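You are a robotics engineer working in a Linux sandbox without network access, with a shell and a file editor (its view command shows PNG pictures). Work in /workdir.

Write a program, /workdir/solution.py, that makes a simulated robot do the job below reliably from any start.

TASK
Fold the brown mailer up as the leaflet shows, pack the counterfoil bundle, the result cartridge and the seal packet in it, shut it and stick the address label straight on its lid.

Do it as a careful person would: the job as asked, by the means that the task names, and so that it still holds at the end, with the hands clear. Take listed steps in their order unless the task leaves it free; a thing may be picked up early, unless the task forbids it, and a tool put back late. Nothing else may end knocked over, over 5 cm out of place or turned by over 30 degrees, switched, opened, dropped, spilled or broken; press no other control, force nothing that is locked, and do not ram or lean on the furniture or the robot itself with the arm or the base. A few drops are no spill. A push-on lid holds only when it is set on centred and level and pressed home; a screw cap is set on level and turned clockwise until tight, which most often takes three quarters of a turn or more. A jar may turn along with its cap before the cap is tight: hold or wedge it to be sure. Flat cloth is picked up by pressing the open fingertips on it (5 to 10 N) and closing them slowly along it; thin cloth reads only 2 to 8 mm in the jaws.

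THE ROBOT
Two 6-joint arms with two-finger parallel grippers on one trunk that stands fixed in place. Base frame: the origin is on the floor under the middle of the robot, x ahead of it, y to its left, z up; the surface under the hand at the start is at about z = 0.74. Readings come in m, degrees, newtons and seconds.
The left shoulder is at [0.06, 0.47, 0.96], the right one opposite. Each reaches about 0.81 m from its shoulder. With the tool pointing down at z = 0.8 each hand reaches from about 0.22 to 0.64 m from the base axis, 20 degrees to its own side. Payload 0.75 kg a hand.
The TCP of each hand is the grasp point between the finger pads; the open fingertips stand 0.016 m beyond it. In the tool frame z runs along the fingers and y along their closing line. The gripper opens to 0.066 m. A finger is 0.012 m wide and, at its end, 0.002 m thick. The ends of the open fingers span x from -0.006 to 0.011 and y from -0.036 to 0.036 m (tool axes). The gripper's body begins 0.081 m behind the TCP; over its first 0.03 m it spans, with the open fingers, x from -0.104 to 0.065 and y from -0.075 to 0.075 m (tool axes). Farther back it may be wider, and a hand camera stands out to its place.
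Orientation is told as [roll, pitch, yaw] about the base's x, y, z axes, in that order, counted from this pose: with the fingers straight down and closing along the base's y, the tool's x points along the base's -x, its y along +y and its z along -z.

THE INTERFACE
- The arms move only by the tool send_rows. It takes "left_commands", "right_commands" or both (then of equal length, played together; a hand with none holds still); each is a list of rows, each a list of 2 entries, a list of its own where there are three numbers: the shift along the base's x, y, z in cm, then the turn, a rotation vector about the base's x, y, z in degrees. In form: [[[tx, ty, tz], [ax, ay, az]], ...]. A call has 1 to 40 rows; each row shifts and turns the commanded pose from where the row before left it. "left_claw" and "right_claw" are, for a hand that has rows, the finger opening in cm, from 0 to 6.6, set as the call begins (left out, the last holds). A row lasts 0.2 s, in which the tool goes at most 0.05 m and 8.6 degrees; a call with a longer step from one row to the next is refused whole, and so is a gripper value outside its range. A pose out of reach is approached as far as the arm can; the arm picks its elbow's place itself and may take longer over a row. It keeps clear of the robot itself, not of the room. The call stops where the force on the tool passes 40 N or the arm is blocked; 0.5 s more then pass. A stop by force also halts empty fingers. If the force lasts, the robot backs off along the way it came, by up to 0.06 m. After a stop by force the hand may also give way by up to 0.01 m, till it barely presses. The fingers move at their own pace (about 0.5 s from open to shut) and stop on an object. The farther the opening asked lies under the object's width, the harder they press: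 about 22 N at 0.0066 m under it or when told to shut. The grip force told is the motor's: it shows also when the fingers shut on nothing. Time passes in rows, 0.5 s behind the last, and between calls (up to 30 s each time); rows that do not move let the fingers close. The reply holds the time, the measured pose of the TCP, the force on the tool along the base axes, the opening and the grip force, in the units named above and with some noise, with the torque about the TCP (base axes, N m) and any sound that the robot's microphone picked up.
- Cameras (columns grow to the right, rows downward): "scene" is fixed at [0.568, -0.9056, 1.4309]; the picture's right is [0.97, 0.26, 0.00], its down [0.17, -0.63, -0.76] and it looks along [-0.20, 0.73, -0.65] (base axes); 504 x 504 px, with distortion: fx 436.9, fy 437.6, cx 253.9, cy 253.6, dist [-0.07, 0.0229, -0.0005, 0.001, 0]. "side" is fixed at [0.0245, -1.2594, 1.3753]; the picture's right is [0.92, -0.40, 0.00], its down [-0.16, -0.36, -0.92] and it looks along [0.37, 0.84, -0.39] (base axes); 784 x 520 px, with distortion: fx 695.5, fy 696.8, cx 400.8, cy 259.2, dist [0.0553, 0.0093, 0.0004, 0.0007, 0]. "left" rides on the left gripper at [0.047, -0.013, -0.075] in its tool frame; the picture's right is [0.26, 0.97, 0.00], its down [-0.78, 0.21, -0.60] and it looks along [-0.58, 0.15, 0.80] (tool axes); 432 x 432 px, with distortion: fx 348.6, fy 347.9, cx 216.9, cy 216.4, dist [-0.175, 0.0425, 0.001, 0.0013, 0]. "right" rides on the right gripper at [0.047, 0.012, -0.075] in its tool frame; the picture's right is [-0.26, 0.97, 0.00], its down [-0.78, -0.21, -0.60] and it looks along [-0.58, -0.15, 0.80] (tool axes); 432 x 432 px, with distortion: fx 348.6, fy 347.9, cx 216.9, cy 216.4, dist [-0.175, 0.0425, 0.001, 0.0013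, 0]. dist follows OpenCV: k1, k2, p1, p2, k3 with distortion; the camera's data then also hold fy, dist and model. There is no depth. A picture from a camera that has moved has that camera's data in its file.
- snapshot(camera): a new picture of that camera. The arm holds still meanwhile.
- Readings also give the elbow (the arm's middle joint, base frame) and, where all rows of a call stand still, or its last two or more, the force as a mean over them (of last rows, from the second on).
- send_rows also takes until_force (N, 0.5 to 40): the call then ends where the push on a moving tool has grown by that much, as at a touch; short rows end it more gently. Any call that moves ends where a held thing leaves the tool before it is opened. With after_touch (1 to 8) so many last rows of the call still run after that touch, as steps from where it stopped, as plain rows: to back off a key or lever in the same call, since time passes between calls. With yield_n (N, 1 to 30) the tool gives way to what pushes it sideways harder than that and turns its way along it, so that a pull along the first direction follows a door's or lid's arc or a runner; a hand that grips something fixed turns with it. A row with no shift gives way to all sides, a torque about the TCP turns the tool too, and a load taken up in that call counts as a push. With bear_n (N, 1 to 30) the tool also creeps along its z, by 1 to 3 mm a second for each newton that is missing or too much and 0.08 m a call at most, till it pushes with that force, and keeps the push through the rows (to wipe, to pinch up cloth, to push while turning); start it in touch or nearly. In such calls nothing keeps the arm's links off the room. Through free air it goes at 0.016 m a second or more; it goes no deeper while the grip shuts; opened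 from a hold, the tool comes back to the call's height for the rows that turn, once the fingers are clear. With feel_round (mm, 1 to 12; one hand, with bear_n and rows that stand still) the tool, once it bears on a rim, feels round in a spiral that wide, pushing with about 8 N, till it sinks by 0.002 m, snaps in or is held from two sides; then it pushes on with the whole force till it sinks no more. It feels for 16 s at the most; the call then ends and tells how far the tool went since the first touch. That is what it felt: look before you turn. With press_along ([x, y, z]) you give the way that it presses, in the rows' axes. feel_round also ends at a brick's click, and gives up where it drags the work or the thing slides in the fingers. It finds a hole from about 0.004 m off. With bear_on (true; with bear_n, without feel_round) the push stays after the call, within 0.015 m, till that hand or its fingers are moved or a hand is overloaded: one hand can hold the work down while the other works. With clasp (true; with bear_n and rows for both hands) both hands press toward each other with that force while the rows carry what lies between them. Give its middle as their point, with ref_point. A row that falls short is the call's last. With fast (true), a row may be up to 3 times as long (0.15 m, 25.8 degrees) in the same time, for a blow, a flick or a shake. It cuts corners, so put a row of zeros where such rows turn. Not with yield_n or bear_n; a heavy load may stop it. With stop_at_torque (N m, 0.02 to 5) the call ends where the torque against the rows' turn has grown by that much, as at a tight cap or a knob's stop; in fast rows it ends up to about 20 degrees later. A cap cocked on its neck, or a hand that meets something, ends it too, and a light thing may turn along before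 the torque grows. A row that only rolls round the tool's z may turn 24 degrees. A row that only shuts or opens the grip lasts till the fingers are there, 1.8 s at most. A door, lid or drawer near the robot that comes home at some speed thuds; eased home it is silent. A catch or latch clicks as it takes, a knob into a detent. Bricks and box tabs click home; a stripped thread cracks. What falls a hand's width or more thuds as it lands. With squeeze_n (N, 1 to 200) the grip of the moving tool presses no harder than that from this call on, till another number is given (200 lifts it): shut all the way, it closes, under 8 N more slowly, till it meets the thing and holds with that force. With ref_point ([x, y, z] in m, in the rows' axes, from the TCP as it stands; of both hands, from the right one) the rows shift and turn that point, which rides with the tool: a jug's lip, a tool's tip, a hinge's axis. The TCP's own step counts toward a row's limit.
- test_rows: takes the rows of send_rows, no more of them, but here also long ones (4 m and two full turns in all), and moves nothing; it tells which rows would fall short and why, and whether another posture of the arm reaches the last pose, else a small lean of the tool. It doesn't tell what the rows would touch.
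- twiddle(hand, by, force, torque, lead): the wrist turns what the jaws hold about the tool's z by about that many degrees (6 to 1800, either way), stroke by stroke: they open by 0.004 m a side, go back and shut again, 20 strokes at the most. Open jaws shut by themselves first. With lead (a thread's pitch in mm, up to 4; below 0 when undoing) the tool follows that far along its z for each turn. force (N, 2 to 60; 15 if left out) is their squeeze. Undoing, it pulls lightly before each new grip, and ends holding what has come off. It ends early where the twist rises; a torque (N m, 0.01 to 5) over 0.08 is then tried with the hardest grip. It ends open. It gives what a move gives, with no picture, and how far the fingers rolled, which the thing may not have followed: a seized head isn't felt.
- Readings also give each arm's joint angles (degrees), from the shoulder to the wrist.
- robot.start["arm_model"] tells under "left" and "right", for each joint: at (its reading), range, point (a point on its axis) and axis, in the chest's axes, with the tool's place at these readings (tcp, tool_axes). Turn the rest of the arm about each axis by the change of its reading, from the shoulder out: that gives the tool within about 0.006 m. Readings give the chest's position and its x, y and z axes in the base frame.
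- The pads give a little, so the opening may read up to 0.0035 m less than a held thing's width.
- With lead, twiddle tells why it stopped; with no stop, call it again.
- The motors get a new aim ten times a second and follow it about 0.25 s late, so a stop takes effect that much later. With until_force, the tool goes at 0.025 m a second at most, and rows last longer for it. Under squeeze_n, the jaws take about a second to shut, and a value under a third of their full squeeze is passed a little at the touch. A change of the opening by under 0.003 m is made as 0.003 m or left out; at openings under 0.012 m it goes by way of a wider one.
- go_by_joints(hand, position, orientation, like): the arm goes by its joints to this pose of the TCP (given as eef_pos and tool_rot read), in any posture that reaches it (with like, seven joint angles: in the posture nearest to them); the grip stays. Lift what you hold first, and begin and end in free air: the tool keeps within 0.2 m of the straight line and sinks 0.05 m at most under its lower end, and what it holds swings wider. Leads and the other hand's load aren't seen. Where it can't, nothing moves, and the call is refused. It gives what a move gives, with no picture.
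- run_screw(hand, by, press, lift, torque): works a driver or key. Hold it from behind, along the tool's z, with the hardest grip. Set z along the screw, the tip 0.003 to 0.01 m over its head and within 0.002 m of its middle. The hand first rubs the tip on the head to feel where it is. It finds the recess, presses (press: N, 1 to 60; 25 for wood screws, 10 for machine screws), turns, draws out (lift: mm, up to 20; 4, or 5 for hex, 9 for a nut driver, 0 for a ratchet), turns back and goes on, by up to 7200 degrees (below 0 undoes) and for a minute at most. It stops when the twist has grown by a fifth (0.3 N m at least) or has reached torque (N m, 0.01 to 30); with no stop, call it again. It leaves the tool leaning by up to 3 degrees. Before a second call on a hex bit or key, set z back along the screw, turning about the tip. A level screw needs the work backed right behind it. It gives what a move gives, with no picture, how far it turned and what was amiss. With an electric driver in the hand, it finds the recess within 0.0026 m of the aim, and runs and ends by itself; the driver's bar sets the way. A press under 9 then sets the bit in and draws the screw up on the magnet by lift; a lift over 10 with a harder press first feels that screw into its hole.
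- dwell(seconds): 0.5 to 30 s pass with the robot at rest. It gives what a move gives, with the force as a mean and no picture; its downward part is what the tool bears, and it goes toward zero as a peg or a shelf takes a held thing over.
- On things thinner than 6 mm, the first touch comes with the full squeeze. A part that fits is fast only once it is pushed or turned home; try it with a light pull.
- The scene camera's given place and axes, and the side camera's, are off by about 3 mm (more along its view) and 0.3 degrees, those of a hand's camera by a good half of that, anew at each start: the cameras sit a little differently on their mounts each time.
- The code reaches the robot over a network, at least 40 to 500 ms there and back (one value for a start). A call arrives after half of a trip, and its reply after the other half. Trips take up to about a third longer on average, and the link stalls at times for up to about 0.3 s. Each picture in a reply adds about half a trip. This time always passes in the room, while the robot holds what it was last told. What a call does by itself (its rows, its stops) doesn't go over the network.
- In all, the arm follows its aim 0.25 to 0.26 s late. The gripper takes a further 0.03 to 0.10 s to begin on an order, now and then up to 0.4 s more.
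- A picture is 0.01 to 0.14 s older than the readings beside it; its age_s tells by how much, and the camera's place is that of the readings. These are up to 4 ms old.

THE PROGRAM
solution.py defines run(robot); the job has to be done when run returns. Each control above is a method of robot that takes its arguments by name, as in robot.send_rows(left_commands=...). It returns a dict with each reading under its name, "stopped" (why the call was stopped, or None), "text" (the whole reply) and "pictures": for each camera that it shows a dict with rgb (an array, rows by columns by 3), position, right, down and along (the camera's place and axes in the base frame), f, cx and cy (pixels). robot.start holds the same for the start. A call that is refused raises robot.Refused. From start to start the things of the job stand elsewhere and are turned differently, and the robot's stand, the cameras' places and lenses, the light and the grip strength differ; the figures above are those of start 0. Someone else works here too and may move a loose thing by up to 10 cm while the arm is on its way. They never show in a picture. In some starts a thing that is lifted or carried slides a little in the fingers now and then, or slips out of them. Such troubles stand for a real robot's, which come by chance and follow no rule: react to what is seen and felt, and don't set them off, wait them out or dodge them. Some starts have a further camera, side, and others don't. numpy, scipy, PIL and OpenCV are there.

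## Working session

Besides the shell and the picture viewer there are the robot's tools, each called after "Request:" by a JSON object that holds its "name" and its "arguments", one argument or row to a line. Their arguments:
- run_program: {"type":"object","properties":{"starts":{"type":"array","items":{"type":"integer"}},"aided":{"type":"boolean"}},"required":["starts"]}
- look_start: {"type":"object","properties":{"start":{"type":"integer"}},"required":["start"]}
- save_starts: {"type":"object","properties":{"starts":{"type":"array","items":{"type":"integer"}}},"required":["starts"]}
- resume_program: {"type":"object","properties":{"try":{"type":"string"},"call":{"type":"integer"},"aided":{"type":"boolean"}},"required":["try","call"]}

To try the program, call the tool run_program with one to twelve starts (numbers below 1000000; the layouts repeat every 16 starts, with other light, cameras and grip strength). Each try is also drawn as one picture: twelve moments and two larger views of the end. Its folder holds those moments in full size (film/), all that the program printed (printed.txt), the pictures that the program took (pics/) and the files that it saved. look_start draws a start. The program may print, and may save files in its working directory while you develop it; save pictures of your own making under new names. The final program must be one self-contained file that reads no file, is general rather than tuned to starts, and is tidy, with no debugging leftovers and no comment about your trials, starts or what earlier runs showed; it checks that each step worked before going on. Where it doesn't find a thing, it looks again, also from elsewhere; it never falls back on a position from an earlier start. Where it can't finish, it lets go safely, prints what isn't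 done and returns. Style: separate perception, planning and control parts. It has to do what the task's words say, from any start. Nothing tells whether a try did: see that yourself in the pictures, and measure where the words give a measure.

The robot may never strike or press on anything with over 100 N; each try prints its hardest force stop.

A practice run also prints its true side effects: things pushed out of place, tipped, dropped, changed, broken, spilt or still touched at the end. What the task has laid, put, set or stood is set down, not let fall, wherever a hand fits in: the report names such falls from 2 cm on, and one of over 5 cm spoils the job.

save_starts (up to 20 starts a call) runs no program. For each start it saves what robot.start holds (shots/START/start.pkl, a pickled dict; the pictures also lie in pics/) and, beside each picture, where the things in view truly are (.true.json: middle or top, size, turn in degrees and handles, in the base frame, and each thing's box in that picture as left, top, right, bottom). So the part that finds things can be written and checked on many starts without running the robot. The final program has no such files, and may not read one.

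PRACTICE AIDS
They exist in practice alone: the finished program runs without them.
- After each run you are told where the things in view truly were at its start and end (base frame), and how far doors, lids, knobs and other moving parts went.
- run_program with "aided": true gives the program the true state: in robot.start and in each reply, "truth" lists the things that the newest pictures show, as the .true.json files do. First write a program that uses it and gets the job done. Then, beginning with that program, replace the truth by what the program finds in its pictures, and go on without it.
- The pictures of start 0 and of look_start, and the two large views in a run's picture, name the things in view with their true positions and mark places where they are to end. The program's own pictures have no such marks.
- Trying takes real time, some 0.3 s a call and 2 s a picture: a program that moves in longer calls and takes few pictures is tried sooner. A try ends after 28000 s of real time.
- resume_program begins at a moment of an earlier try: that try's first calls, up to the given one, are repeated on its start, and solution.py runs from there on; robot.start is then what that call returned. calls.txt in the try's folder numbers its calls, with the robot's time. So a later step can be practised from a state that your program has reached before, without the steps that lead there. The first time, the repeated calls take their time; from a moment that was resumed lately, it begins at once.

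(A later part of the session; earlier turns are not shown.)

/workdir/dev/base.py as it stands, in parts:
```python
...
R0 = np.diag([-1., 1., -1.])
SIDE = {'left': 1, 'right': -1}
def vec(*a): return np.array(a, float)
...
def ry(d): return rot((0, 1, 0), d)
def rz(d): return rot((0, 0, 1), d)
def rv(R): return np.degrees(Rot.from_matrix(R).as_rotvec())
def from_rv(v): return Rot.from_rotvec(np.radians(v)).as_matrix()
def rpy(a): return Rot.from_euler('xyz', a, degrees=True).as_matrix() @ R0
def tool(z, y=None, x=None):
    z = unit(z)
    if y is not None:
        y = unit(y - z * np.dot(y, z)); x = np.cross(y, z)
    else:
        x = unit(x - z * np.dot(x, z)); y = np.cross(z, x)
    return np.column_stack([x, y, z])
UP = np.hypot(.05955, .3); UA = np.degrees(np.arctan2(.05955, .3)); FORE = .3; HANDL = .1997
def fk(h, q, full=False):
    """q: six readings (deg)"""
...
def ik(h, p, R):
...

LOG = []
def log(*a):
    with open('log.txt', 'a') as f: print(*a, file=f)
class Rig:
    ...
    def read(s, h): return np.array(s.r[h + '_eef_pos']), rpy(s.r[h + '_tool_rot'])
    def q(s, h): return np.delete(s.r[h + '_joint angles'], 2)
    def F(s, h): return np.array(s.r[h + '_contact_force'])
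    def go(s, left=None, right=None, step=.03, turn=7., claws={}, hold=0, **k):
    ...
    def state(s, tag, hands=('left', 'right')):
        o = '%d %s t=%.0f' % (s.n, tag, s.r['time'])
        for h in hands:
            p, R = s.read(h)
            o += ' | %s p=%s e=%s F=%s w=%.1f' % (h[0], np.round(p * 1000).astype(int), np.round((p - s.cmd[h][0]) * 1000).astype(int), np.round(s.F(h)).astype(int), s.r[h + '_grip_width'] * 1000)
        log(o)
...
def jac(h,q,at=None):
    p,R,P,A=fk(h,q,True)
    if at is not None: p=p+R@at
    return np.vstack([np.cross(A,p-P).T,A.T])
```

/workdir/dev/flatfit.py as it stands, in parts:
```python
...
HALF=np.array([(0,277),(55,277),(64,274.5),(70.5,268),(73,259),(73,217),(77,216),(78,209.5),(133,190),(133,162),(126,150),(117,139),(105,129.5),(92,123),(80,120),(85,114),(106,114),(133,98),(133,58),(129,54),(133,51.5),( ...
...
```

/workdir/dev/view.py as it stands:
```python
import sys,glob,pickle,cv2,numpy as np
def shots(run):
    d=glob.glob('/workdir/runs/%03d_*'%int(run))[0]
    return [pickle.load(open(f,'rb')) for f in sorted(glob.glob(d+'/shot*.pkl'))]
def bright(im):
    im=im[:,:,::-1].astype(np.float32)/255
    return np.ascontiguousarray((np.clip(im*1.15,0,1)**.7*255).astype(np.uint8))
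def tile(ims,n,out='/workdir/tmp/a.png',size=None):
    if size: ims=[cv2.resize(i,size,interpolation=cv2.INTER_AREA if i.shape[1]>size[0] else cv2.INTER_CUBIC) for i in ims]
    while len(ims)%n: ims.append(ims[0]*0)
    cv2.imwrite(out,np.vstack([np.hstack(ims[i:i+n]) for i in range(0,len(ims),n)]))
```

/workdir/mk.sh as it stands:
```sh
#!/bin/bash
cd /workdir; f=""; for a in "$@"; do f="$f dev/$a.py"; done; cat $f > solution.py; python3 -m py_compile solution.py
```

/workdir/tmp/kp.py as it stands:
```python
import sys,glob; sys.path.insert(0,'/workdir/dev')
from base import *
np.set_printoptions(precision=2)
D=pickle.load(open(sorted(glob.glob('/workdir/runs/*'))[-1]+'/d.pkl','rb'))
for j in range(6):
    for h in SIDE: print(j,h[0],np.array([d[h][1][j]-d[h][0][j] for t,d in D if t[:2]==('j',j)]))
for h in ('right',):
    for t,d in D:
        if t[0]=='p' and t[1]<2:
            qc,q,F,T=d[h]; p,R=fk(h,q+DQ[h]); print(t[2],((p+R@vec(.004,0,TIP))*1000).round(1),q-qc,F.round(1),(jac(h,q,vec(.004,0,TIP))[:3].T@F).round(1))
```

```bash
cd /workdir; grep -v '^right\|^chest\|elbow' $(ls -d runs/* | tail -1)/log.txt; python3 tmp/kp.py
```

```text
1 zero t=2 | l p=[ 395  305 1043] e=[0 0 0] F=[-1  0  0] w=0.0 | r p=[ 280  -68 1073] e=[0 0 0] F=[1 5 4] w=0.0
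every row is in reach
left hand would fall short: row 1 (row 1: the arm is stretched; short by 0.828 m and 0.0 degrees; no clear posture reaches the last pose from here)
left hand would fall short: row 2 (row 2: the arm would meet the other arm; short by 0.03 m and 0.0 degrees; no clear posture reaches the last pose from here; it does with the tool turned by [-15.0, 0.0, 0.0] degrees about the base axes)
STOP 106 stopped in row 1 (left hand): the force on the tool passed its limit at 45 N (the readings are from after the stop); the commanded pose is now the measured one
STOP 148 stopped in row 2 (left hand): the force on the tool changed by as much as was asked; the commanded pose now lies on the row's line, as far along as the tool got
time: 128.3
left_eef_pos: [0.4994, 0.0929, 0.7596]
left_tool_rot: [0.6, -19.2, -61.7]
left_contact_force: [0.1, -0.8, 2.9]
left_torque: [-0.11, -0.06, 0.02]
left_grip_width: 0.0
left_grasp_force: 0.0
left_joint angles: [38.2, 49.1, 0.0, 73.9, 11.0, 39.7, -30.9]
left joints allow a turn about the tool's z of: [140.0, -200.0]
stops so far: 1, the hardest at 45 N
stopped in row 2 (left hand): the force on the tool changed by as much as was asked; the commanded pose now lies on the row's line, as far along as the tool got
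[0.5008 0.0876 0.7493]
time: 130.1
left_eef_pos: [0.5027, 0.0904, 0.7596]
left_tool_rot: [0.8, -19.6, -61.7]
left_contact_force: [-5.9, 6.2, 8.5]
left_mean force: [-5.07, 4.39, 6.44]
left_still pressing with: 6
left_torque: [0.09, 0.16, -0.01]
left_grip_width: 0.0
left_grasp_force: 0.0
left_joint angles: [38.2, 49.6, 0.0, 72.8, 10.9, 39.7, -30.7]
left joints allow a turn about the tool's z of: [140.0, -200.0]
stops so far: 1, the hardest at 45 N
[0.5042 0.085  0.7494]
0 l [-0.39 -0.48 -0.32 -0.12 -0.14  0.1  -0.19 -0.33 -0.36 -0.35 -0.26 -0.58 -0.63 -0.41 -0.4  -0.47]
0 r [-0.55 -0.69 -0.68 -0.51 -0.77 -0.53 -0.72 -0.65 -0.69 -0.64 -0.58 -0.7  -0.91 -0.69 -0.98 -0.61]
1 l [-0.77 -0.78 -0.93 -0.48  0.02  0.53  0.89  0.92  0.97  0.99  1.11  0.62  0.11 -0.45 -0.6  -0.69]
1 r [-1.11 -1.02 -1.16 -0.62 -0.08  0.38  0.21  0.46  0.44  0.52  0.67  0.14 -0.4  -0.86 -0.94 -1.15]
2 l [0.44 0.56 0.51 1.07 1.18 1.14 1.22 1.24 1.38 1.33 1.6  1.12 0.6  0.47 0.5  0.37]
2 r [0.55 0.66 0.87 0.82 1.26 1.44 1.03 1.16 1.09 0.94 1.22 0.69 0.43 0.45 0.95 0.74]
3 l [1.42 1.71 2.   2.17 1.73 2.09 2.41 1.7  1.84 1.57 1.57 1.62 1.24 1.7  1.95 1.59]
3 r [2.96 2.82 2.45 3.2  2.73 3.25 3.04 3.01 3.07 2.77 2.69 2.63 2.32 2.11 2.36 2.94]
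4 l [-0.81 -0.72 -0.41 -0.06  0.21  0.14  0.11 -0.28  0.12  0.31 -0.04 -0.24 -0.61 -0.09 -0.38 -0.63]
4 r [0.26 0.34 0.22 0.73 0.7  0.79 0.96 1.02 1.08 0.94 0.98 0.36 0.1  0.11 0.6  0.38]
5 l [-1.37 -1.47 -1.19 -1.5  -1.68 -1.54 -1.82 -1.85 -1.43 -0.91 -1.22 -1.   -1.74 -1.48 -1.89 -1.8 ]
5 r [-2.89 -2.81 -3.47 -2.8  -2.63 -2.18 -2.02 -2.22 -2.4  -2.48 -2.44 -2.94 -3.15 -2.77 -2.92 -3.09]
60 [356.8 -96.1 797.3] [-0.78  0.32  0.48  2.54  0.87 -3.33] [ 4.2  3.7 -3.2] [-0.5  0.7 -1.3 -0.  -1.  -0. ]
20 [356.9 -93.8 769.7] [-0.71 -1.46  1.1   3.6   0.78 -4.21] [0.2 0.9 2. ] [ 0.2 -1.1 -0.9  0.1 -0.3  0. ]
10 [357.7 -94.3 760.5] [-0.64 -1.59  1.18  2.78  0.65 -2.99] [0.6 0.1 1.8] [-0.2 -1.  -0.7  0.  -0.2 -0. ]
5 [357.3 -95.  753.8] [-0.67 -1.4   1.24  2.9   0.6  -3.07] [-0.2 -1.1  1.9] [-0.3 -0.7 -0.1 -0.   0.  -0. ]
0 [357.  -95.2 748.5] [-0.69 -1.41  1.34  3.19  0.53 -3.4 ] [-1.5 -1.7  2.4] [ 0.  -0.7  0.3 -0.   0.3  0. ]
-5 [356.9 -94.8 744.9] [-0.68 -1.6   1.39  3.49  0.61 -3.79] [-2.6 -3.2  7.9] [ 0.  -2.9 -0.3  0.   0.3  0. ]
-10 [357.3 -94.7 744.5] [-0.73 -2.25  1.47  3.41  1.1  -3.73] [ -7.7 -11.7  22.3] [-0.7 -7.8  0.  -0.1  1.2  0. ]
-15 [358.8 -94.6 744.9] [0. 0. 0. 0. 0. 0.] [ 0.2 -1.5  5.3] [-0.5 -2.3 -1.  -0.  -0.2 -0. ]
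-10 [360.5 -92.6 744.6] [-0.47 -1.93  0.83  1.03  0.9  -1.06] [-10.2 -15.   24.2] [-0.8 -7.9  1.2 -0.1  1.8  0. ]
-5 [360.5 -92.6 744.7] [-0.42 -1.2   0.68  0.95  0.39 -1.05] [ -8.5 -11.2  14.8] [-0.2 -4.2  2.  -0.1  1.7  0. ]
0 [360.8 -91.8 744.9] [-0.27 -0.39  0.27  0.29  0.11 -0.39] [-3.1 -4.5  3.1] [-0.2 -0.4  1.5 -0.1  0.8  0. ]
5 [360.5 -92.1 745. ] [-0.22  0.29  0.19  0.2  -0.32 -0.19] [ 0.   0.5 -0.4] [ 0.2  0.1 -0.1  0.  -0.   0. ]
10 [358.4 -93.4 745.1] [-0.18  0.9   0.09  0.46 -0.07 -0.58] [ 0.4  0.  -3.1] [-0.2  1.4  0.7 -0.1  0.1 -0. ]
15 [358.  -93.9 748.4] [-0.13  1.14 -0.    0.05  0.04 -0.03] [ 1.3  1.1 -4.5] [-0.2  1.8  0.5 -0.1 -0.1 -0. ]
20 [358.2 -93.9 753.5] [-0.13  1.09  0.1   0.03 -0.11 -0.  ] [ 1.7  1.9 -3.9] [-0.1  1.4 -0.  -0.  -0.3 -0. ]
60 [357.3 -93.6 791.6] [-0.22  1.18  0.41  0.96 -0.44 -1.15] [ 0.3  0.5 -4. ] [ 0.   1.8  0.9 -0.   0.1 -0. ]
60 [ 358.6 -198.3  798.7] [ 0.06  0.69 -0.16  0.62 -0.22 -0.42] [ 3.3  2.4 -2.8] [-0.2  0.5 -1.  -0.1 -0.9 -0. ]
20 [ 360.8 -197.2  769.7] [-0.05 -0.8  -0.28  0.73  0.62 -0.91] [0.4 0.5 1.7] [ 0.  -0.8 -0.6  0.  -0.1  0. ]
10 [ 360.5 -197.1  760. ] [-0.02 -0.94 -0.08  0.76  0.44 -0.99] [1.6 0.3 3.5] [-0.4 -1.7 -1.3 -0.1 -0.3 -0. ]
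5 [ 361.5 -197.1  754.3] [-0.03 -0.81 -0.18  0.53  0.33 -0.46] [ 0.3 -0.4  2.3] [-0.2 -0.9 -0.5 -0.1 -0.  -0. ]
0 [ 361.2 -197.1  748.9] [ 0.   -0.85  0.03  0.5   0.04 -0.46] [1.5 1.1 2.1] [-0.1 -1.2 -1.2  0.  -0.4 -0. ]
-5 [ 360.6 -197.8  742.7] [ 0.03 -0.67 -0.    0.43  0.16 -0.32] [-0.1  0.   3. ] [ 0.  -1.2 -0.6  0.   0.   0. ]
-10 [ 360.8 -197.8  742.3] [-0.02 -1.36  0.09  0.49  0.67 -0.41] [-4.3 -3.  12.3] [ 0.3 -3.9 -0.2  0.1  1.1  0. ]
-15 [ 361.3 -197.8  741.9] [-0.06 -1.98  0.04  0.49  1.34 -0.46] [-8.7 -6.9 24.8] [ 0.3 -7.7 -0.1  0.1  2.4  0. ]
-10 [ 361.3 -197.8  742. ] [-0.06 -1.27 -0.    0.49  0.68 -0.46] [-5.  -4.5 21. ] [ 0.  -7.1 -1.3  0.1  1.4  0. ]
-5 [ 361.  -197.9  742.3] [-0.02 -0.58 -0.06  0.44  0.14 -0.37] [-2.4 -1.5  8.5] [ 0.2 -2.9 -0.5  0.1  0.6  0. ]
0 [ 360.  -198.3  742.4] [ 0.    0.08 -0.01  0.49 -0.35 -0.38] [ 0.3  0.6 -0.1] [ 0.1 -0.1 -0.3  0.  -0.1  0. ]
5 [ 358.1 -200.4  742.6] [-0.02  0.75  0.01  0.46 -0.31 -0.45] [ 2.3  1.3 -3.7] [-0.2  0.9 -0.4 -0.1 -0.6 -0. ]
10 [ 356.9 -201.6  747.6] [-0.05  0.76  0.02  0.5   0.11 -0.46] [ 1.3  0.5 -4.4] [-0.2  1.5  0.3 -0.1 -0.3 -0. ]
15 [ 356.7 -201.8  751.6] [-0.02  0.91  0.02  0.41  0.06 -0.43] [ 0.4  1.3 -4.8] [ 0.3  1.7  0.5  0.1 -0.3  0. ]
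20 [ 356.6 -201.5  756.8] [ 0.01  0.84  0.1   0.4  -0.05 -0.35] [ 1.4  0.9 -3.2] [-0.1  1.  -0.1 -0.  -0.4 -0. ]
60 [ 356.7 -202.5  796.8] [-0.08  0.76  0.22  0.33  0.09 -0.27] [ 0.6  0.  -3.8] [-0.2  1.4  0.7 -0.1 -0.1 -0. ]
```

```bash
cd /workdir; python3 - <<'E'
import sys; sys.path.insert(0,'/workdir/dev')
from base import *
from view import *
ims=[]
for s in range(16):
    d=pickle.load(open(f'/workdir/shots/{s}/start.pkl','rb'))
    print(s,d['left_tool_rot'],d['right_tool_rot'],d['left_grip_width'],[(d['pictures'][h]['f'],d['pictures'][h]['cx'],d['pictures'][h]['cy'],d['pictures'][h]['dist'][0].item()) for h in ('left','right')])
    ims.append(bright(d['pictures']['left']['rgb'][60:260]))
tile(ims,4,size=(324,150))
E
```

```text
0 [0.7, 0.5, -0.2] [-0.7, 0.7, 0.2] 0.066 [(348.6, 216.9, 216.4, -0.175), (348.6, 216.9, 216.4, -0.175)]
1 [0.7, 0.7, -0.2] [-0.6, 0.6, 0.1] 0.066 [(348.6, 216.9, 216.4, -0.175), (348.6, 216.9, 216.4, -0.175)]
2 [0.8, 0.5, -0.3] [-0.5, 0.8, 0.2] 0.0661 [(348.6, 216.9, 216.4, -0.175), (348.6, 216.9, 216.4, -0.175)]
3 [0.5, 0.8, -0.1] [-0.8, 0.5, 0.3] 0.066 [(348.6, 216.9, 216.4, -0.175), (348.6, 216.9, 216.4, -0.175)]
4 [0.0, 0.8, 0.0] [-1.0, 0.5, 0.3] 0.066 [(348.6, 216.9, 216.4, -0.175), (348.6, 216.9, 216.4, -0.175)]
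5 [0.2, 0.8, 0.0] [-0.8, 0.6, 0.2] 0.0661 [(348.6, 216.9, 216.4, -0.175), (348.6, 216.9, 216.4, -0.175)]
6 [0.9, 0.6, -0.3] [-0.4, 0.8, 0.2] 0.0659 [(348.6, 216.9, 216.4, -0.175), (348.6, 216.9, 216.4, -0.175)]
7 [0.6, 0.9, -0.2] [0.1, 0.9, -0.2] 0.066 [(348.6, 216.9, 216.4, -0.175), (348.6, 216.9, 216.4, -0.175)]
8 [0.8, 0.6, -0.3] [-0.7, 0.7, 0.2] 0.066 [(348.6, 216.9, 216.4, -0.175), (348.6, 216.9, 216.4, -0.175)]
9 [0.8, 0.6, -0.2] [-0.6, 0.8, 0.1] 0.0659 [(348.6, 216.9, 216.4, -0.175), (348.6, 216.9, 216.4, -0.175)]
10 [0.5, 0.7, -0.1] [-0.8, 0.8, 0.2] 0.066 [(348.6, 216.9, 216.4, -0.175), (348.6, 216.9, 216.4, -0.175)]
11 [0.6, 0.7, -0.1] [-0.7, 0.6, 0.2] 0.066 [(348.6, 216.9, 216.4, -0.175), (348.6, 216.9, 216.4, -0.175)]
12 [0.4, 0.7, -0.1] [-0.8, 0.5, 0.3] 0.066 [(348.6, 216.9, 216.4, -0.175), (348.6, 216.9, 216.4, -0.175)]
13 [0.2, 0.7, -0.1] [-0.6, 0.6, 0.4] 0.066 [(348.6, 216.9, 216.4, -0.175), (348.6, 216.9, 216.4, -0.175)]
14 [0.1, 0.7, 0.1] [-1.0, 0.4, 0.3] 0.0659 [(348.6, 216.9, 216.4, -0.175), (348.6, 216.9, 216.4, -0.175)]
15 [0.4, 0.7, -0.1] [-0.8, 0.6, 0.3] 0.0661 [(348.6, 216.9, 216.4, -0.175), (348.6, 216.9, 216.4, -0.175)]
```

View /workdir/tmp/a.png

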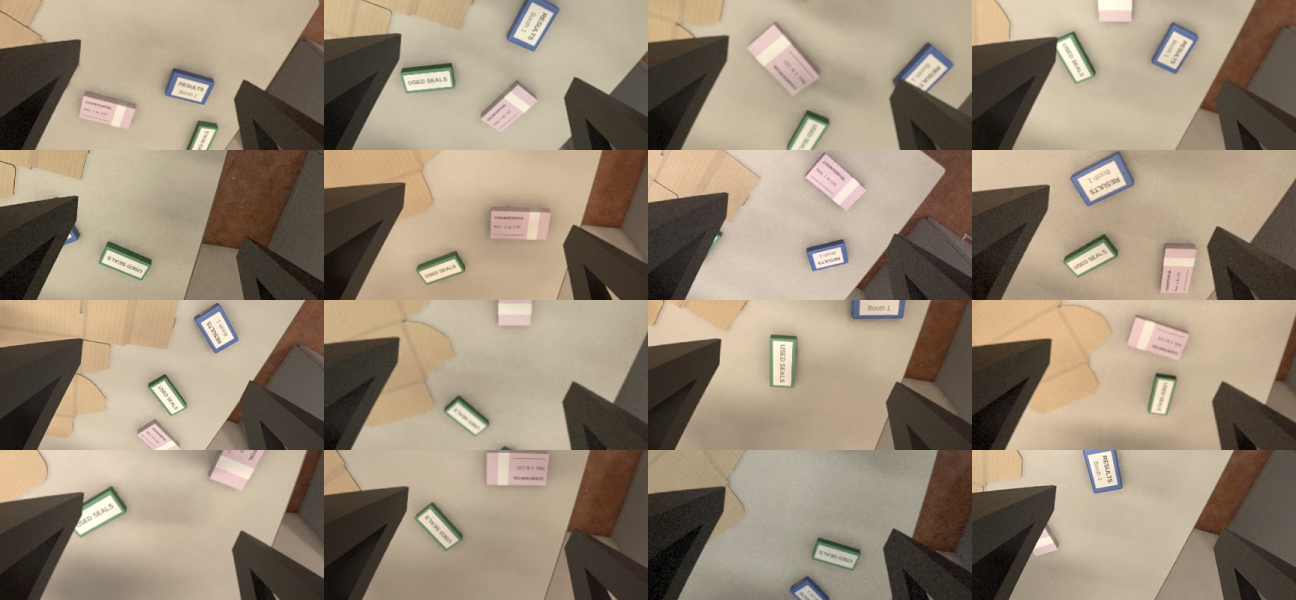

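```bash
cd /workdir
cat > dev/e4.py <<'E'
def run(robot):
    g=Rig(robot); D=[]; rng=np.random.default_rng(1)
    for h in SIDE:
        p=g.read(h)[0]+vec(0,.03*SIDE[h],0)
        g.r=robot.go_by_joints(hand=h,position=p.tolist(),orientation=[0,0,0]); g.cmd[h]=(p,R0); log(g.r['text'][-300:]); g.state('gbj')
    for i in range(20):
        Q={}
        for h in SIDE:
            while True:
                R=rz(-rng.uniform(20,100)*SIDE[h])@ry(-rng.uniform(0,40))@R0; q=ik(h,vec(rng.uniform(.28,.5),rng.uniform(.07,.25)*SIDE[h],rng.uniform(.85,.9)),R)
                if q is not None and q[2]>40 and q[4]>20: break
            Q[h]=q
        g.go(**{h:fk(h,Q[h]) for h in SIDE})
        for k in range(3):
            d={h:rng.choice([-1,1],6)*rng.uniform(2.5,3.5,6)*vec(.5,1,.7,1,.7,1) for h in SIDE}
            q0={h:ik(h,*g.read(h)) for h in SIDE}
            g.go(**{h:fk(h,Q[h]+d[h]) for h in SIDE},step=(.005,.01,.03)[k])
            for h in SIDE: D.append((h,k,q0[h],ik(h,*g.read(h)),Q[h]+d[h],g.F(h)))
    pickle.dump(D,open('d.pkl','wb'))
E
./mk.sh base e4
cat > tmp/kp.py <<'E'
import sys,glob; sys.path.insert(0,'/workdir/dev')
from base import *
np.set_printoptions(precision=2)
for run in sorted(glob.glob('/workdir/runs/*'))[-2:]:
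  D=pickle.load(open(run+'/d.pkl','rb'))
  for h in SIDE:
    d=[x for x in D if x[0]==h]; q0,q,qc=[np.array([x[i] for x in d]) for i in (2,3,4)]; k=np.array([x[1] for x in d])
    P=[fk(h,a,True) for a in q]; r=np.array([np.hypot(*(x[2][3]-x[2][0])[:2]) for x in P])
    print(run[-8:],h, 'mean pos err',np.mean([fk(h,a)[0]-fk(h,b)[0] for a,b in zip(q,qc)],0)*1000)
    R=[]
    for j in range(6):
        s=np.sign(q-q0)[:,j]; ok=abs(q-q0)[:,j]>.7; e=(qc-q)[:,j]
        A=np.c_[s*0+1,s,s*(r-.4)*10,(r-.4)*10,s*(k-1)]; c=np.linalg.lstsq(A[ok],e[ok],rcond=None)[0]
        print('  ',j,c,np.std((e-A@c)[ok]).round(2)); R.append((e-A@c)*ok)
    print('   tip resid',np.std([jac(h,a)[:3]@np.radians(b) for a,b in zip(q,np.array(R).T)],0)*1000)
E
```

```text
(no output)
```

Request:
{"name": "run_program", "arguments": {
  "starts": [3,15]
}}

```text
start 3: the program ran to its end; ended at 149 s after 82 calls; force stops 0; side effects: none; picture: runs/008_start3/film.png
truly, at the start (base frame, m): brown mailer middle [0.337, -0.001, 0.741], turned -89.0 degrees; counterfoil bundle middle [0.413, 0.277, 0.748], turned 15.0 degrees; brown mailer inside top [0.341, -0.001, 0.743], turned -89.0 degrees; result cartridge middle [0.472, 0.382, 0.748], turned -10.0 degrees; seal packet middle [0.528, 0.241, 0.748], turned 38.0 degrees; address label middle [0.43, -0.353, 0.815], turned -99.0 degrees; brown mailer left inner wall middle [0.334, 0.191, 0.741], turned to -0.0 degrees (shut 90.0, open 0.0); brown mailer right front ear middle [0.255, -0.11, 0.741], turned to -0.0 degrees (shut 90.0, open 0.0); brown mailer front wall middle [0.253, -0.002, 0.741], turned to -0.0 degrees (shut 90.0, open 0.0); brown mailer right outer wall middle [0.338, -0.122, 0.741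], turned to -0.0 degrees (shut 90.0, open 0.0); brown mailer left wall top middle [0.335, 0.156, 0.741], turned to -0.0 degrees (shut 90.0, open 0.0); brown mailer right wall top middle [0.338, -0.158, 0.741], turned to -0.0 degrees (shut 90.0, open 0.0); brown mailer right inner wall middle [0.339, -0.193, 0.741], turned to -0.0 degrees (shut 90.0, open 0.0); brown mailer right back ear middle [0.42, -0.108, 0.741], turned to 0.0 degrees (shut 90.0, open 0.0); brown mailer left outer wall middle [0.335, 0.12, 0.741], turned to -0.0 degrees (shut 90.0, open 0.0); brown mailer left back ear middle [0.418, 0.107, 0.741], turned to 0.0 degrees (shut 90.0, open 0.0)
truly, at the end (base frame, m): brown mailer middle [0.337, -0.001, 0.741], turned -89.0 degrees; counterfoil bundle middle [0.413, 0.277, 0.748], turned 15.0 degrees; brown mailer inside top [0.341, -0.001, 0.743], turned -89.0 degrees; result cartridge middle [0.472, 0.382, 0.748], turned -10.0 degrees; seal packet middle [0.528, 0.241, 0.748], turned 38.0 degrees; address label middle [0.43, -0.353, 0.815], turned -99.0 degrees; brown mailer left back ear middle [0.418, 0.107, 0.741], turned to 0.0 degrees (shut 90.0, open 0.0); brown mailer left lid wing middle [0.501, 0.101, 0.741], turned to 0.0 degrees (shut 90.0, open 0.0); brown mailer back wall middle [0.421, 0.0, 0.741], turned to -0.0 degrees (shut 90.0, open 0.0); brown mailer lid middle [0.503, 0.001, 0.741], turned to -0.0 degrees (shut 90.0, open 0.0); brown mailer left outer wall middle [0.335, 0.12, 0.741], turned to -0.0 degrees (shut 90.0, open 0.0); brown mailer right inner wall middle [0.339, -0.193, 0.741], turned to -0.0 degrees (shut 90.0, open 0.0); brown mailer right wall top middle [0.338, -0.158, 0.741], turned to -0.0 degrees (shut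 90.0, open 0.0); brown mailer left wall top middle [0.335, 0.156, 0.741], turned to -0.0 degrees (shut 90.0, open 0.0); brown mailer right outer wall middle [0.338, -0.122, 0.741], turned to -0.0 degrees (shut 90.0, open 0.0); brown mailer tuck flap middle [0.582, 0.002, 0.741], turned to -0.0 degrees (shut 90.0, open 0.0)
truly, parts that move: brown mailer left inner wall turns from 90 (shut) to 0 (open) degrees: -0 at the start, -0 to -0 on the way, -0 at the end; brown mailer right front ear turns from 90 (shut) to 0 (open) degrees: -0 at the start, -0 to -0 on the way, -0 at the end; brown mailer front wall turns from 90 (shut) to 0 (open) degrees: -0 at the start, -0 to -0 on the way, -0 at the end; brown mailer right outer wall turns from 90 (shut) to 0 (open) degrees: -0 at the start, -0 to -0 on the way, -0 at the end; brown mailer left wall top turns from 90 (shut) to 0 (open) degrees: -0 at the start, -0 to -0 on the way, -0 at the end; brown mailer right wall top turns from 90 (shut) to 0 (open) degrees: -0 at the start, -0 to -0 on the way, -0 at the end; brown mailer right inner wall turns from 90 (shut) to 0 (open) degrees: -0 at the start, -0 to -0 on the way, -0 at the end; brown mailer right back ear turns from 90 (shut) to 0 (open) degrees: 0 at the start, 0 to 0 on the way, 0 at the end

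start 15: the program ran to its end; ended at 156 s after 82 calls; force stops 0; side effects: none; picture: runs/008_start15/film.png
truly, at the start (base frame, m): brown mailer middle [0.332, 0.036, 0.741], turned -87.0 degrees; counterfoil bundle middle [0.602, 0.215, 0.748], turned 37.0 degrees; brown mailer inside top [0.336, 0.036, 0.743], turned -87.0 degrees; result cartridge middle [0.462, 0.295, 0.748], turned 29.0 degrees; seal packet middle [0.322, 0.326, 0.748], turned -110.0 degrees; address label middle [0.487, -0.379, 0.815], turned -92.0 degrees; brown mailer right outer wall middle [0.339, -0.085, 0.741], turned to -0.0 degrees (shut 90.0, open 0.0); brown mailer right wall top middle [0.341, -0.121, 0.741], turned to -0.0 degrees (shut 90.0, open 0.0); brown mailer right back ear middle [0.42, -0.067, 0.741], turned to 0.0 degrees (shut 90.0, open 0.0); brown mailer right inner wall middle [0.343, -0.155, 0.741], turned to -0.0 degrees (shut 90.0, open 0.0); brown mailer right front ear middle [0.256, -0.076, 0.741], turned to -0.0 degrees (shut 90.0, open 0.0); brown mailer back wall middle [0.416, 0.041, 0.741], turned to -0.0 degrees (shut 90.0, open 0.0); brown mailer front wall middle [0.248, 0.031, 0.741], turned to 0.0 degrees (shut 90.0, open 0.0); brown mailer right lid wing middle [0.503, -0.055, 0.741], turned to 0.0 degrees (shut 90.0, open 0.0); brown mailer left inner wall middle [0.321, 0.228, 0.741], turned to -0.0 degrees (shut 90.0, open 0.0); brown mailer left wall top middle [0.323, 0.193, 0.741], turned to -0.0 degrees (shut 90.0, open 0.0)
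truly, at the end (base frame, m): brown mailer middle [0.332, 0.036, 0.741], turned -87.0 degrees; counterfoil bundle middle [0.602, 0.215, 0.748], turned 37.0 degrees; brown mailer inside top [0.336, 0.036, 0.743], turned -87.0 degrees; result cartridge middle [0.462, 0.295, 0.748], turned 29.0 degrees; seal packet middle [0.322, 0.326, 0.748], turned -110.0 degrees; address label middle [0.487, -0.379, 0.815], turned -92.0 degrees; brown mailer back wall middle [0.416, 0.041, 0.741], turned to -0.0 degrees (shut 90.0, open 0.0); brown mailer lid middle [0.498, 0.046, 0.741], turned to -0.0 degrees (shut 90.0, open 0.0); brown mailer left back ear middle [0.408, 0.148, 0.741], turned to 0.0 degrees (shut 90.0, open 0.0); brown mailer left lid wing middle [0.492, 0.146, 0.741], turned to 0.0 degrees (shut 90.0, open 0.0); brown mailer tuck flap middle [0.576, 0.05, 0.741], turned to -0.0 degrees (shut 90.0, open 0.0); brown mailer right inner wall middle [0.343, -0.155, 0.741], turned to -0.0 degrees (shut 90.0, open 0.0); brown mailer left outer wall middle [0.325, 0.157, 0.741], turned to -0.0 degrees (shut 90.0, open 0.0); brown mailer right lid wing middle [0.503, -0.055, 0.741], turned to 0.0 degrees (shut 90.0, open 0.0); brown mailer right wall top middle [0.341, -0.121, 0.741], turned to -0.0 degrees (shut 90.0, open 0.0); brown mailer right back ear middle [0.42, -0.067, 0.741], turned to 0.0 degrees (shut 90.0, open 0.0)
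truly, parts that move: brown mailer right outer wall turns from 90 (shut) to 0 (open) degrees: -0 at the start, -0 to -0 on the way, -0 at the end; brown mailer right wall top turns from 90 (shut) to 0 (open) degrees: -0 at the start, -0 to -0 on the way, -0 at the end; brown mailer right back ear turns from 90 (shut) to 0 (open) degrees: 0 at the start, 0 to 0 on the way, 0 at the end; brown mailer right inner wall turns from 90 (shut) to 0 (open) degrees: -0 at the start, -0 to -0 on the way, -0 at the end; brown mailer right front ear turns from 90 (shut) to 0 (open) degrees: -0 at the start, -0 to -0 on the way, -0 at the end; brown mailer back wall turns from 90 (shut) to 0 (open) degrees: -0 at the start, -0 to -0 on the way, -0 at the end; brown mailer front wall turns from 90 (shut) to 0 (open) degrees: 0 at the start, 0 to 0 on the way, 0 at the end; brown mailer right lid wing turns from 90 (shut) to 0 (open) degrees: 0 at the start, 0 to 0 on the way, 0 at the end
```

```bash
cd /workdir; grep -v '^right_\|^chest\|elbow' $(ls -d runs/* | tail -1)/log.txt; python3 tmp/kp.py
```

```text
-0.7, -1.6, -0.8]
0 gbj t=1 | l p=[ 395  334 1034] e=[ 1 -1 -9] F=[ 6 -3  2] w=66.0 | r p=[ 279  -69 1074] e=[ 0 -1  1] F=[-1 -2 -1] w=66.0
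 [4.3, 6.2, 1.2]
0 gbj t=2 | l p=[ 395  334 1034] e=[ 0 -1 -9] F=[ 6 -3  2] w=66.0 | r p=[ 281  -97 1060] e=[  2   2 -13] F=[4 6 1] w=66.0
_start15 left mean pos err [ -2.43   1.85 -10.11]
   0 [ 0.04  0.16  0.05  0.02 -0.04] 0.16
   1 [-1.09  0.75  0.15 -0.2  -0.01] 0.19
   2 [-0.32  0.35  0.06 -0.02 -0.01] 0.27
   3 [-0.08  0.24  0.03  0.13  0.07] 0.26
   4 [ 0.03  0.16 -0.01  0.11  0.01] 0.23
   5 [ 0.19  0.2  -0.06 -0.07  0.09] 0.38
   tip resid [1.03 0.89 1.03]
_start15 right mean pos err [ -3.32  -1.06 -10.65]
   0 [-0.24  0.09  0.01  0.11 -0.07] 0.29
   1 [-1.1   0.81  0.15 -0.21 -0.03] 0.2
   2 [-0.06  0.41  0.06 -0.14  0.12] 0.34
   3 [ 0.45  0.32 -0.05 -0.35 -0.  ] 0.55
   4 [-0.29  0.22  0.08  0.01  0.13] 0.36
   5 [-0.38  0.06  0.16  0.51 -0.04] 0.65
   tip resid [1.59 1.39 1.08]
8_start3 left mean pos err [ -2.29   1.51 -10.24]
   0 [ 0.01  0.17 -0.07  0.03 -0.  ] 0.11
   1 [-1.11  0.81  0.22 -0.25  0.02] 0.16
   2 [-0.25  0.42 -0.08  0.08  0.08] 0.31
   3 [-0.05  0.22 -0.04  0.14  0.01] 0.28
   4 [ 0.01  0.16 -0.08 -0.04  0.01] 0.25
   5 [ 0.21  0.13  0.01 -0.12 -0.02] 0.35
   tip resid [0.96 0.85 1.2 ]
8_start3 right mean pos err [ -4.59  -0.19 -10.4 ]
   0 [-0.48  0.12 -0.01  0.17 -0.08] 0.26
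   1 [-1.03  0.66  0.15 -0.29 -0.06] 0.17
   2 [-0.13  0.37  0.05 -0.06  0.12] 0.28
   3 [ 0.56  0.35 -0.16 -0.46 -0.01] 0.55
   4 [-0.29  0.27 -0.03 -0.03  0.13] 0.34
   5 [-0.64  0.07 -0.05  0.61  0.01] 0.67
   tip resid [1.34 1.32 1.23]
```

```bash
cd /workdir; cat > tmp/kp2.py <<'E'
import sys,glob; sys.path.insert(0,'/workdir/dev')
from base import *
np.set_printoptions(precision=1)
for run in sorted(glob.glob('/workdir/runs/008*'))[-1:]:
  D=pickle.load(open(run+'/d.pkl','rb'))
  for h in SIDE:
    d=[x for x in D if x[0]==h]; o=[]
    for _,k,q0,q,qc,F in d:
        P=fk(h,q,True); r=np.hypot(*(P[2][3]-P[2][0])[:2])
        f=vec(.15,.77+1.6*(r-.4),.39,.27,.2,.15)*np.clip((q-q0)/.3,-1,1)
        if min(abs(q-q0)[1:3])<.5: continue
        a,A=fk(h,q+f); b,B=fk(h,qc); o.append(np.r_[(a-b)*1000,rv(A@B.T),rv(B.T@A)])
    print(h); print(np.array(o).T)
E
python3 tmp/kp2.py
```

```text
left
[[ -3.7  -4.   -3.4  -3.1  -4.9  -3.5  -5.2  -3.2  -2.9  -4.8  -3.4  -4.2  -2.8  -3.4  -1.6  -0.3  -2.1  -1.3  -1.3  -1.5  -4.6  -1.4  -4.4  -2.4  -1.7  -0.6  -1.3  -1.8  -2.   -2.5  -3. ]
 [  2.8   0.9   2.4   3.6   1.1   2.1   4.1   0.8   1.    0.5   1.2   2.5   3.1   2.2   0.6   0.9   1.3   2.7   2.2   1.8   2.3   1.3   1.4   0.6   3.5   2.3   3.9   0.6   1.5   0.1   3.1]
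 [ -7.4  -5.4 -10.6  -7.6 -11.5 -11.7 -14.6  -7.4 -10.3 -12.  -10.9 -13.2 -14.4  -6.8  -7.4 -11.7  -6.5  -5.9  -8.9  -8.7 -11.8 -13.3 -11.1 -11.2 -10.8 -10.4  -9.5  -7.6 -13.4 -14.4 -13.1]
 [  0.8   0.6   0.8   0.9   0.6   0.8   0.9   0.4   1.    0.4   0.3   0.5   1.    0.5   0.7   0.9   0.9   0.5   1.1   0.5   0.6   0.6   0.3   0.4   0.8   1.2   1.1   0.7   0.9   1.2   1.5]
 [  0.8   1.    1.4   0.7   1.2   1.    1.4   0.9   1.    1.4   1.3   1.6   1.    1.2   0.8   0.9   0.6   0.6   1.1   0.8   1.4   1.3   1.1   1.1   0.6   0.8   0.4   1.    1.3   1.3   0.8]
 [ -0.2  -0.   -0.1  -0.   -0.3  -0.2   0.3  -0.2   0.1  -0.4  -0.    0.3   0.3  -0.1  -0.2  -0.1  -0.2  -0.2  -0.1   0.4  -0.4  -0.1   0.1  -0.2  -0.2  -0.2  -0.2  -0.2  -0.2  -0.4  -0.3]
 [  0.8   0.7   1.    0.4   1.1   0.3   0.5   0.9   0.8   1.3   1.4   1.6  -0.6   1.1   0.6  -0.1   0.7   0.6   0.1   0.2   1.3   1.    0.8   0.7   0.4   0.2  -0.1  -0.1   0.6   0.6   0.1]
 [  0.8   0.8   1.3   1.    0.8   1.3   1.5   0.5   1.1   0.5   0.    0.3   1.3   0.6   0.9   1.3   0.8   0.4   1.6   0.9   0.7   0.6   0.2   0.9   1.    1.5   1.2   1.2   1.4   1.7   1.7]
 [ -0.   -0.3   0.2  -0.1  -0.3   0.   -0.3  -0.2  -0.3  -0.4   0.1  -0.4  -0.   -0.2   0.1   0.   -0.2  -0.2   0.1  -0.4  -0.6  -0.7  -0.8  -0.3  -0.    0.    0.2   0.2  -0.3   0.1   0.3]]
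right
[[ -4.1  -4.5  -2.8  -2.7  -3.   -1.8  -2.6  -3.1  -4.1  -5.5  -3.6  -5.   -5.3  -3.2  -4.4  -3.4  -4.4  -5.6  -4.9  -6.   -6.7  -5.1  -6.   -6.3  -5.1  -8.   -6.4  -6. ]
 [ -3.1  -1.6  -2.3  -1.4  -3.4  -3.   -1.6  -1.4  -1.5  -1.7  -1.4  -0.5   1.7   0.3   0.6   1.6   2.4   0.    0.9  -0.7   0.2   1.4  -0.5   0.9   2.5   1.5   2.4   2.4]
 [-12.5  -5.  -11.2 -13.  -10.1 -11.4  -8.6  -8.9 -12.7 -12.9 -11.5  -9.9 -11.5 -11.5  -8.6 -10.2  -5.3  -5.8  -4.2  -9.4 -13.4 -11.8  -6.  -10.5  -9.7 -13.5  -5.7  -7.7]
 [ -1.   -0.6  -1.3  -1.2  -1.4  -1.7  -1.1  -1.5  -1.1  -1.1  -1.2  -1.1  -0.8  -1.1  -1.1  -1.4  -1.2  -1.3  -0.7  -1.1  -1.2  -1.4  -1.   -1.2  -1.1  -1.   -0.9  -1. ]
 [  1.    0.7   1.3   0.9   0.8   0.7   0.5   0.9   1.5   1.8   1.5   0.9   1.1   1.2   0.9   1.1   0.7   1.    0.7   1.1   1.4   1.3   0.7   1.2   1.    1.3   0.8   0.9]
 [ -0.2   0.1   0.1   0.1   0.1   0.1   0.4  -0.1   0.4   0.1   0.1   0.4   0.6   0.5   0.1   1.    0.5   0.5   0.6   0.3   0.2   0.3   0.2  -0.    0.1   0.3  -0.    0. ]
 [ -0.3  -0.7   0.3   0.4   0.4   0.4  -0.8   0.6   0.1   0.2  -0.3  -0.9  -1.1  -0.3  -0.4  -0.9  -0.4  -0.6  -0.9  -0.9  -0.8  -0.7  -0.1   0.3  -0.1  -1.4   0.4   0.4]
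 [  1.4   0.5   1.8   1.5   1.5   1.7   1.    1.6   1.8   2.1   1.9   1.2   0.9   1.6   1.4   1.6   1.3   1.6   0.6   1.1   1.7   1.8   1.2   1.7   1.5   1.    1.1   1.2]
 [  0.2   0.2  -0.3  -0.4  -0.3  -0.5  -0.2  -0.4  -0.6  -0.    0.2  -0.2  -0.2  -0.5  -0.   -0.8  -0.4  -0.3  -0.4   0.5   0.1  -0.3  -0.2   0.    0.1   0.2  -0.2  -0.2]]
```

```bash
cd /workdir
python3 - <<'E'
s=open('/workdir/dev/base.py').read()
i=s.index('LOG = []'); j=s.index('def jac')
open('/workdir/dev/kin.py','w').write(s[:i]+s[j:])
E
cat > dev/ctl.py <<'E'
TIP = vec(.004, 0, .016)
STIFF = vec(150, 275, 227, 60, 116, 60)
def log(*a):
    with open('log.txt', 'a') as f: print(*a, file=f)
class Unreachable(Exception): pass
class Arm:
    def __init__(s, h):
        s.h = h; s.dq = np.zeros(6); s.dz = 0.; s.lead = np.zeros(6); s.push = np.zeros(3); s.trim = np.zeros(6)
    def update(s, r):
        s.read = np.array(r[s.h + '_eef_pos']), rpy(r[s.h + '_tool_rot'])
        q = ik(s.h, *s.read); s.q = q if q is not None else np.delete(r[s.h + '_joint angles'], 2)
        s.F = np.array(r.get(s.h + '_mean force', r[s.h + '_contact_force'])); s.width = r[s.h + '_grip_width']
    def tip_of(s, q):
        p, R = fk(s.h, q + s.dq); return p + R @ (TIP + [0, 0, s.dz]), R
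    @property
    def tip(s): return s.tip_of(s.q)
    def solve(s, pose):
        q = ik(s.h, pose[0] - pose[1] @ (TIP + [0, 0, s.dz]), pose[1])
        if q is None: raise Unreachable(str((s.h, pose)))
        return q - s.dq
    def radius(s, q): return UP * np.sin(np.radians(q[1] + UA)) + FORE * np.sin(np.radians(q[1] + q[2]))
    def sag(s, q): return vec(0, 2.65 * s.radius(q), .2, 0, .1, 0)
    def band(s, q): return vec(.15, .77 + 1.6 * (s.radius(q) - .4), .39, .27, .2, .15)
    def aim(s, q, push):
        s.lead = np.clip(s.lead + (q - s.goal_q) / .1, -1, 1); s.goal_q = q; s.push = push
        load = np.degrees(jac(s.h, q, TIP)[:3].T @ push / STIFF)
        lead = np.clip(s.lead + load / .15, -1, 1) if s.stick else s.lead
        p, R = fk(s.h, q - s.sag(q) + s.band(q) * lead + load + s.trim)
        a = np.round((p - s.cmd[0]) * 100, 2); b = np.round(rv(R @ s.cmd[1].T), 1)
        s.cmd = s.cmd[0] + a / 100, from_rv(b) @ s.cmd[1]
        return [a.tolist(), b.tolist()]
    stick = False
    def resync(s):
        s.cmd = fk(s.h, s.q - s.sag(s.q)); s.goal = s.tip; s.goal_q = s.q; s.lead = np.zeros(6); s.push = np.zeros(3); s.trim = np.zeros(6)
def blend(a, b, t): return a[0] + (b[0] - a[0]) * t, from_rv(rv(b[1] @ a[1].T) * t) @ a[1]
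class Rig:
    def __init__(s, robot):
        s.robot = robot; s.n = 0; s.truth = {}; s.arm = {h: Arm(h) for h in SIDE}; s.L = s.arm['left']; s.R = s.arm['right']; s.take(robot.start); s.n = 0
        for a in s.arm.values(): a.resync()
    def take(s, r):
        s.n += 1
        for t in r.get('truth', []): s.truth[t['name'].replace('brown mailer ', '')] = t
        s.fresh = {t['name'].replace('brown mailer ', '') for t in r.get('truth', [])}
        if 'time' in r:
            s.r = r
            for a in s.arm.values(): a.update(r)
            extra = [l for l in r['text'].split('\n') if not l.startswith(('time', 'left_', 'right_', 'chest', 'left joints', 'right joints', 'stops so'))]
            if extra: log('   !!', s.n, extra)
    def anchor(s, h):
        a = s.arm[h]; p, R = fk(h, a.q - a.sag(a.q)); p = p.round(4); e = Rot.from_matrix(R @ R0).as_euler('xyz', degrees=True).round(1)
        s.take(s.robot.go_by_joints(hand=h, position=p.tolist(), orientation=e.tolist())); a.resync(); a.cmd = p, rpy(e)
    def go(s, left=None, right=None, step=.03, turn=5.5, claws={}, push={}, hold=0, **k):
        paths = {h: (v if isinstance(v, list) else [v]) for h, v in (('left', left), ('right', right)) if v is not None}
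        for h in claws: paths.setdefault(h, [s.arm[h].goal])
        rows = {h: [] for h in paths}
        for i in range(max(len(v) for v in paths.values())):
            seg = {h: (s.arm[h].goal, v[min(i, len(v) - 1)]) for h, v in paths.items()}
            n = int(max(1, *[np.ceil(max(np.linalg.norm(a[0] - b[0]) / step, np.linalg.norm(rv(a[1] @ b[1].T)) / turn) - 1e-6) for a, b in seg.values()]))
            for h, (a, b) in seg.items():
                arm = s.arm[h]; f0 = arm.push; f1 = np.array(push.get(h, f0 if h in claws and left is None and right is None else (0, 0, 0)), float)
                for t in np.arange(1, n + 1) / n:
                    arm.trim = arm.trim * np.exp(-np.linalg.norm(a[0] - b[0]) / n / .05)
                    rows[h].append(arm.aim(arm.solve(blend(a, b, t)), f0 + (f1 - f0) * t))
                arm.goal = b
        for h in rows: rows[h] += [[[0, 0, 0], [0, 0, 0]]] * hold
        for i in range(0, len(next(iter(rows.values()))), 40):
            a = {h + '_commands': v[i:i + 40] for h, v in rows.items()}
            a.update({h + '_claw': v * 100 for h, v in claws.items()})
            s.take(s.robot.send_rows(**a, **k))
            if s.r['stopped']:
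                for h in paths: s.arm[h].resync()
                return False
        return True
    def snap(s, cam, tag=''):
        r = s.robot.snapshot(camera=cam); s.take(r); p = dict(r['pictures'][cam])
        p.update(cam=cam, tag=tag, n=s.n, r={k: v for k, v in s.r.items() if k not in ('pictures', 'truth', 'arm_model')}, truth=dict(s.truth), fresh=s.fresh, dq={h: a.dq for h, a in s.arm.items()})
        pickle.dump(p, open('shot%03d.pkl' % s.n, 'wb'))
        return p
    def frame(s):
        m = s.truth['brown mailer']; return vec(*m['centre'][:2], .74), rz(m['yaw'])
    def state(s, tag, off={}):
        O, M = s.frame(); o = '%d %s' % (s.n, tag); I = lambda v: ','.join('%d' % round(x) for x in v)
        for h, a in s.arm.items():
            p, R = a.tip
            o += ' |%s %s e%s F%s w%.0f' % (h[0].upper(), I(M.T @ (p + R[:, 1] * off.get(h, 0) - O) * 1000), I(M.T @ (p - a.goal[0]) * 1000), I(M.T @ a.F), a.width * 1000)
        m = s.truth['brown mailer']
        log(o, '|', I(np.array(m['centre']) * 1000), '%d' % m['yaw'], 't%d' % m['tilt'] if m['tilt'] else '', ' '.join('%s=%.0f' % (''.join(w[0] for w in n.split()), t['now']) for n, t in sorted(s.truth.items()) if 'now' in t and n in s.fresh and abs(t['now']) > .5))
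E
cat > dev/e5.py <<'E'
def cs(a): return np.cos(np.radians(a)),np.sin(np.radians(a))
def run(robot):
    g=Rig(robot); g.L.dq=vec(0.19,-0.84,0.7,0.63,-1.2,1.48); g.R.dq=vec(1.16,0.68,-0.63,-3.88,0.93,-0.57); g.L.dz=.0045
    for h in SIDE: g.anchor(h)
    def W(x,y,z): O,M=g.frame(); return O+M@vec(x,y,z)/1000
    M=g.frame()[1]
    RL=M@tool(vec(.35,0,-1),x=vec(-1,0,0))
    RR=M@tool(vec(-.7,0,-1),x=vec(0,-1,0)); yf=-.034*np.sign(RR[2,1])
    st=lambda t:g.state(t,{'right':yf})
    F=lambda x,y,z:(W(x,y,z)-RR[:,1]*yf,RR)
    g.go(left=(W(-30,0,60),RL),right=F(230,0,100),claws={'left':0})
    g.go(left=(W(-30,0,15),RL),right=F(228,0,15),step=.015); g.snap('scene'); st('above')
    g.go(left=(W(-30,0,4),RL),right=F(228,0,3),step=.004); st('down')
    g.go(left=g.L.goal,push={'left':(0,0,-10)},hold=2); st('press')
    for z in (1,0):
        g.go(right=F(228,0,z)); st('z%d'%z)
    for x in (225,223,221,219):
        g.go(right=F(x,0,.5)); st('in %d'%x)
    g.snap('right')
    for a in (2,4,6,10,15,20,30,40):
        r=131; c,s=cs(a)
        g.go(right=F(88+r*c,0,1+r*s),step=.006); st('arc %d'%a)
        if a in (10,30): g.snap('right'); g.snap('scene')
    g.go(right=F(240,0,100),step=.01); st('away'); g.snap('scene')
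    g.go(right=g.R.goal,hold=30); st('wait')
E
./mk.sh kin ctl e5; echo 'cat $(ls -d /workdir/runs/* | tail -1)/log.txt' > lg; chmod +x lg
```

```text
(no output)
```

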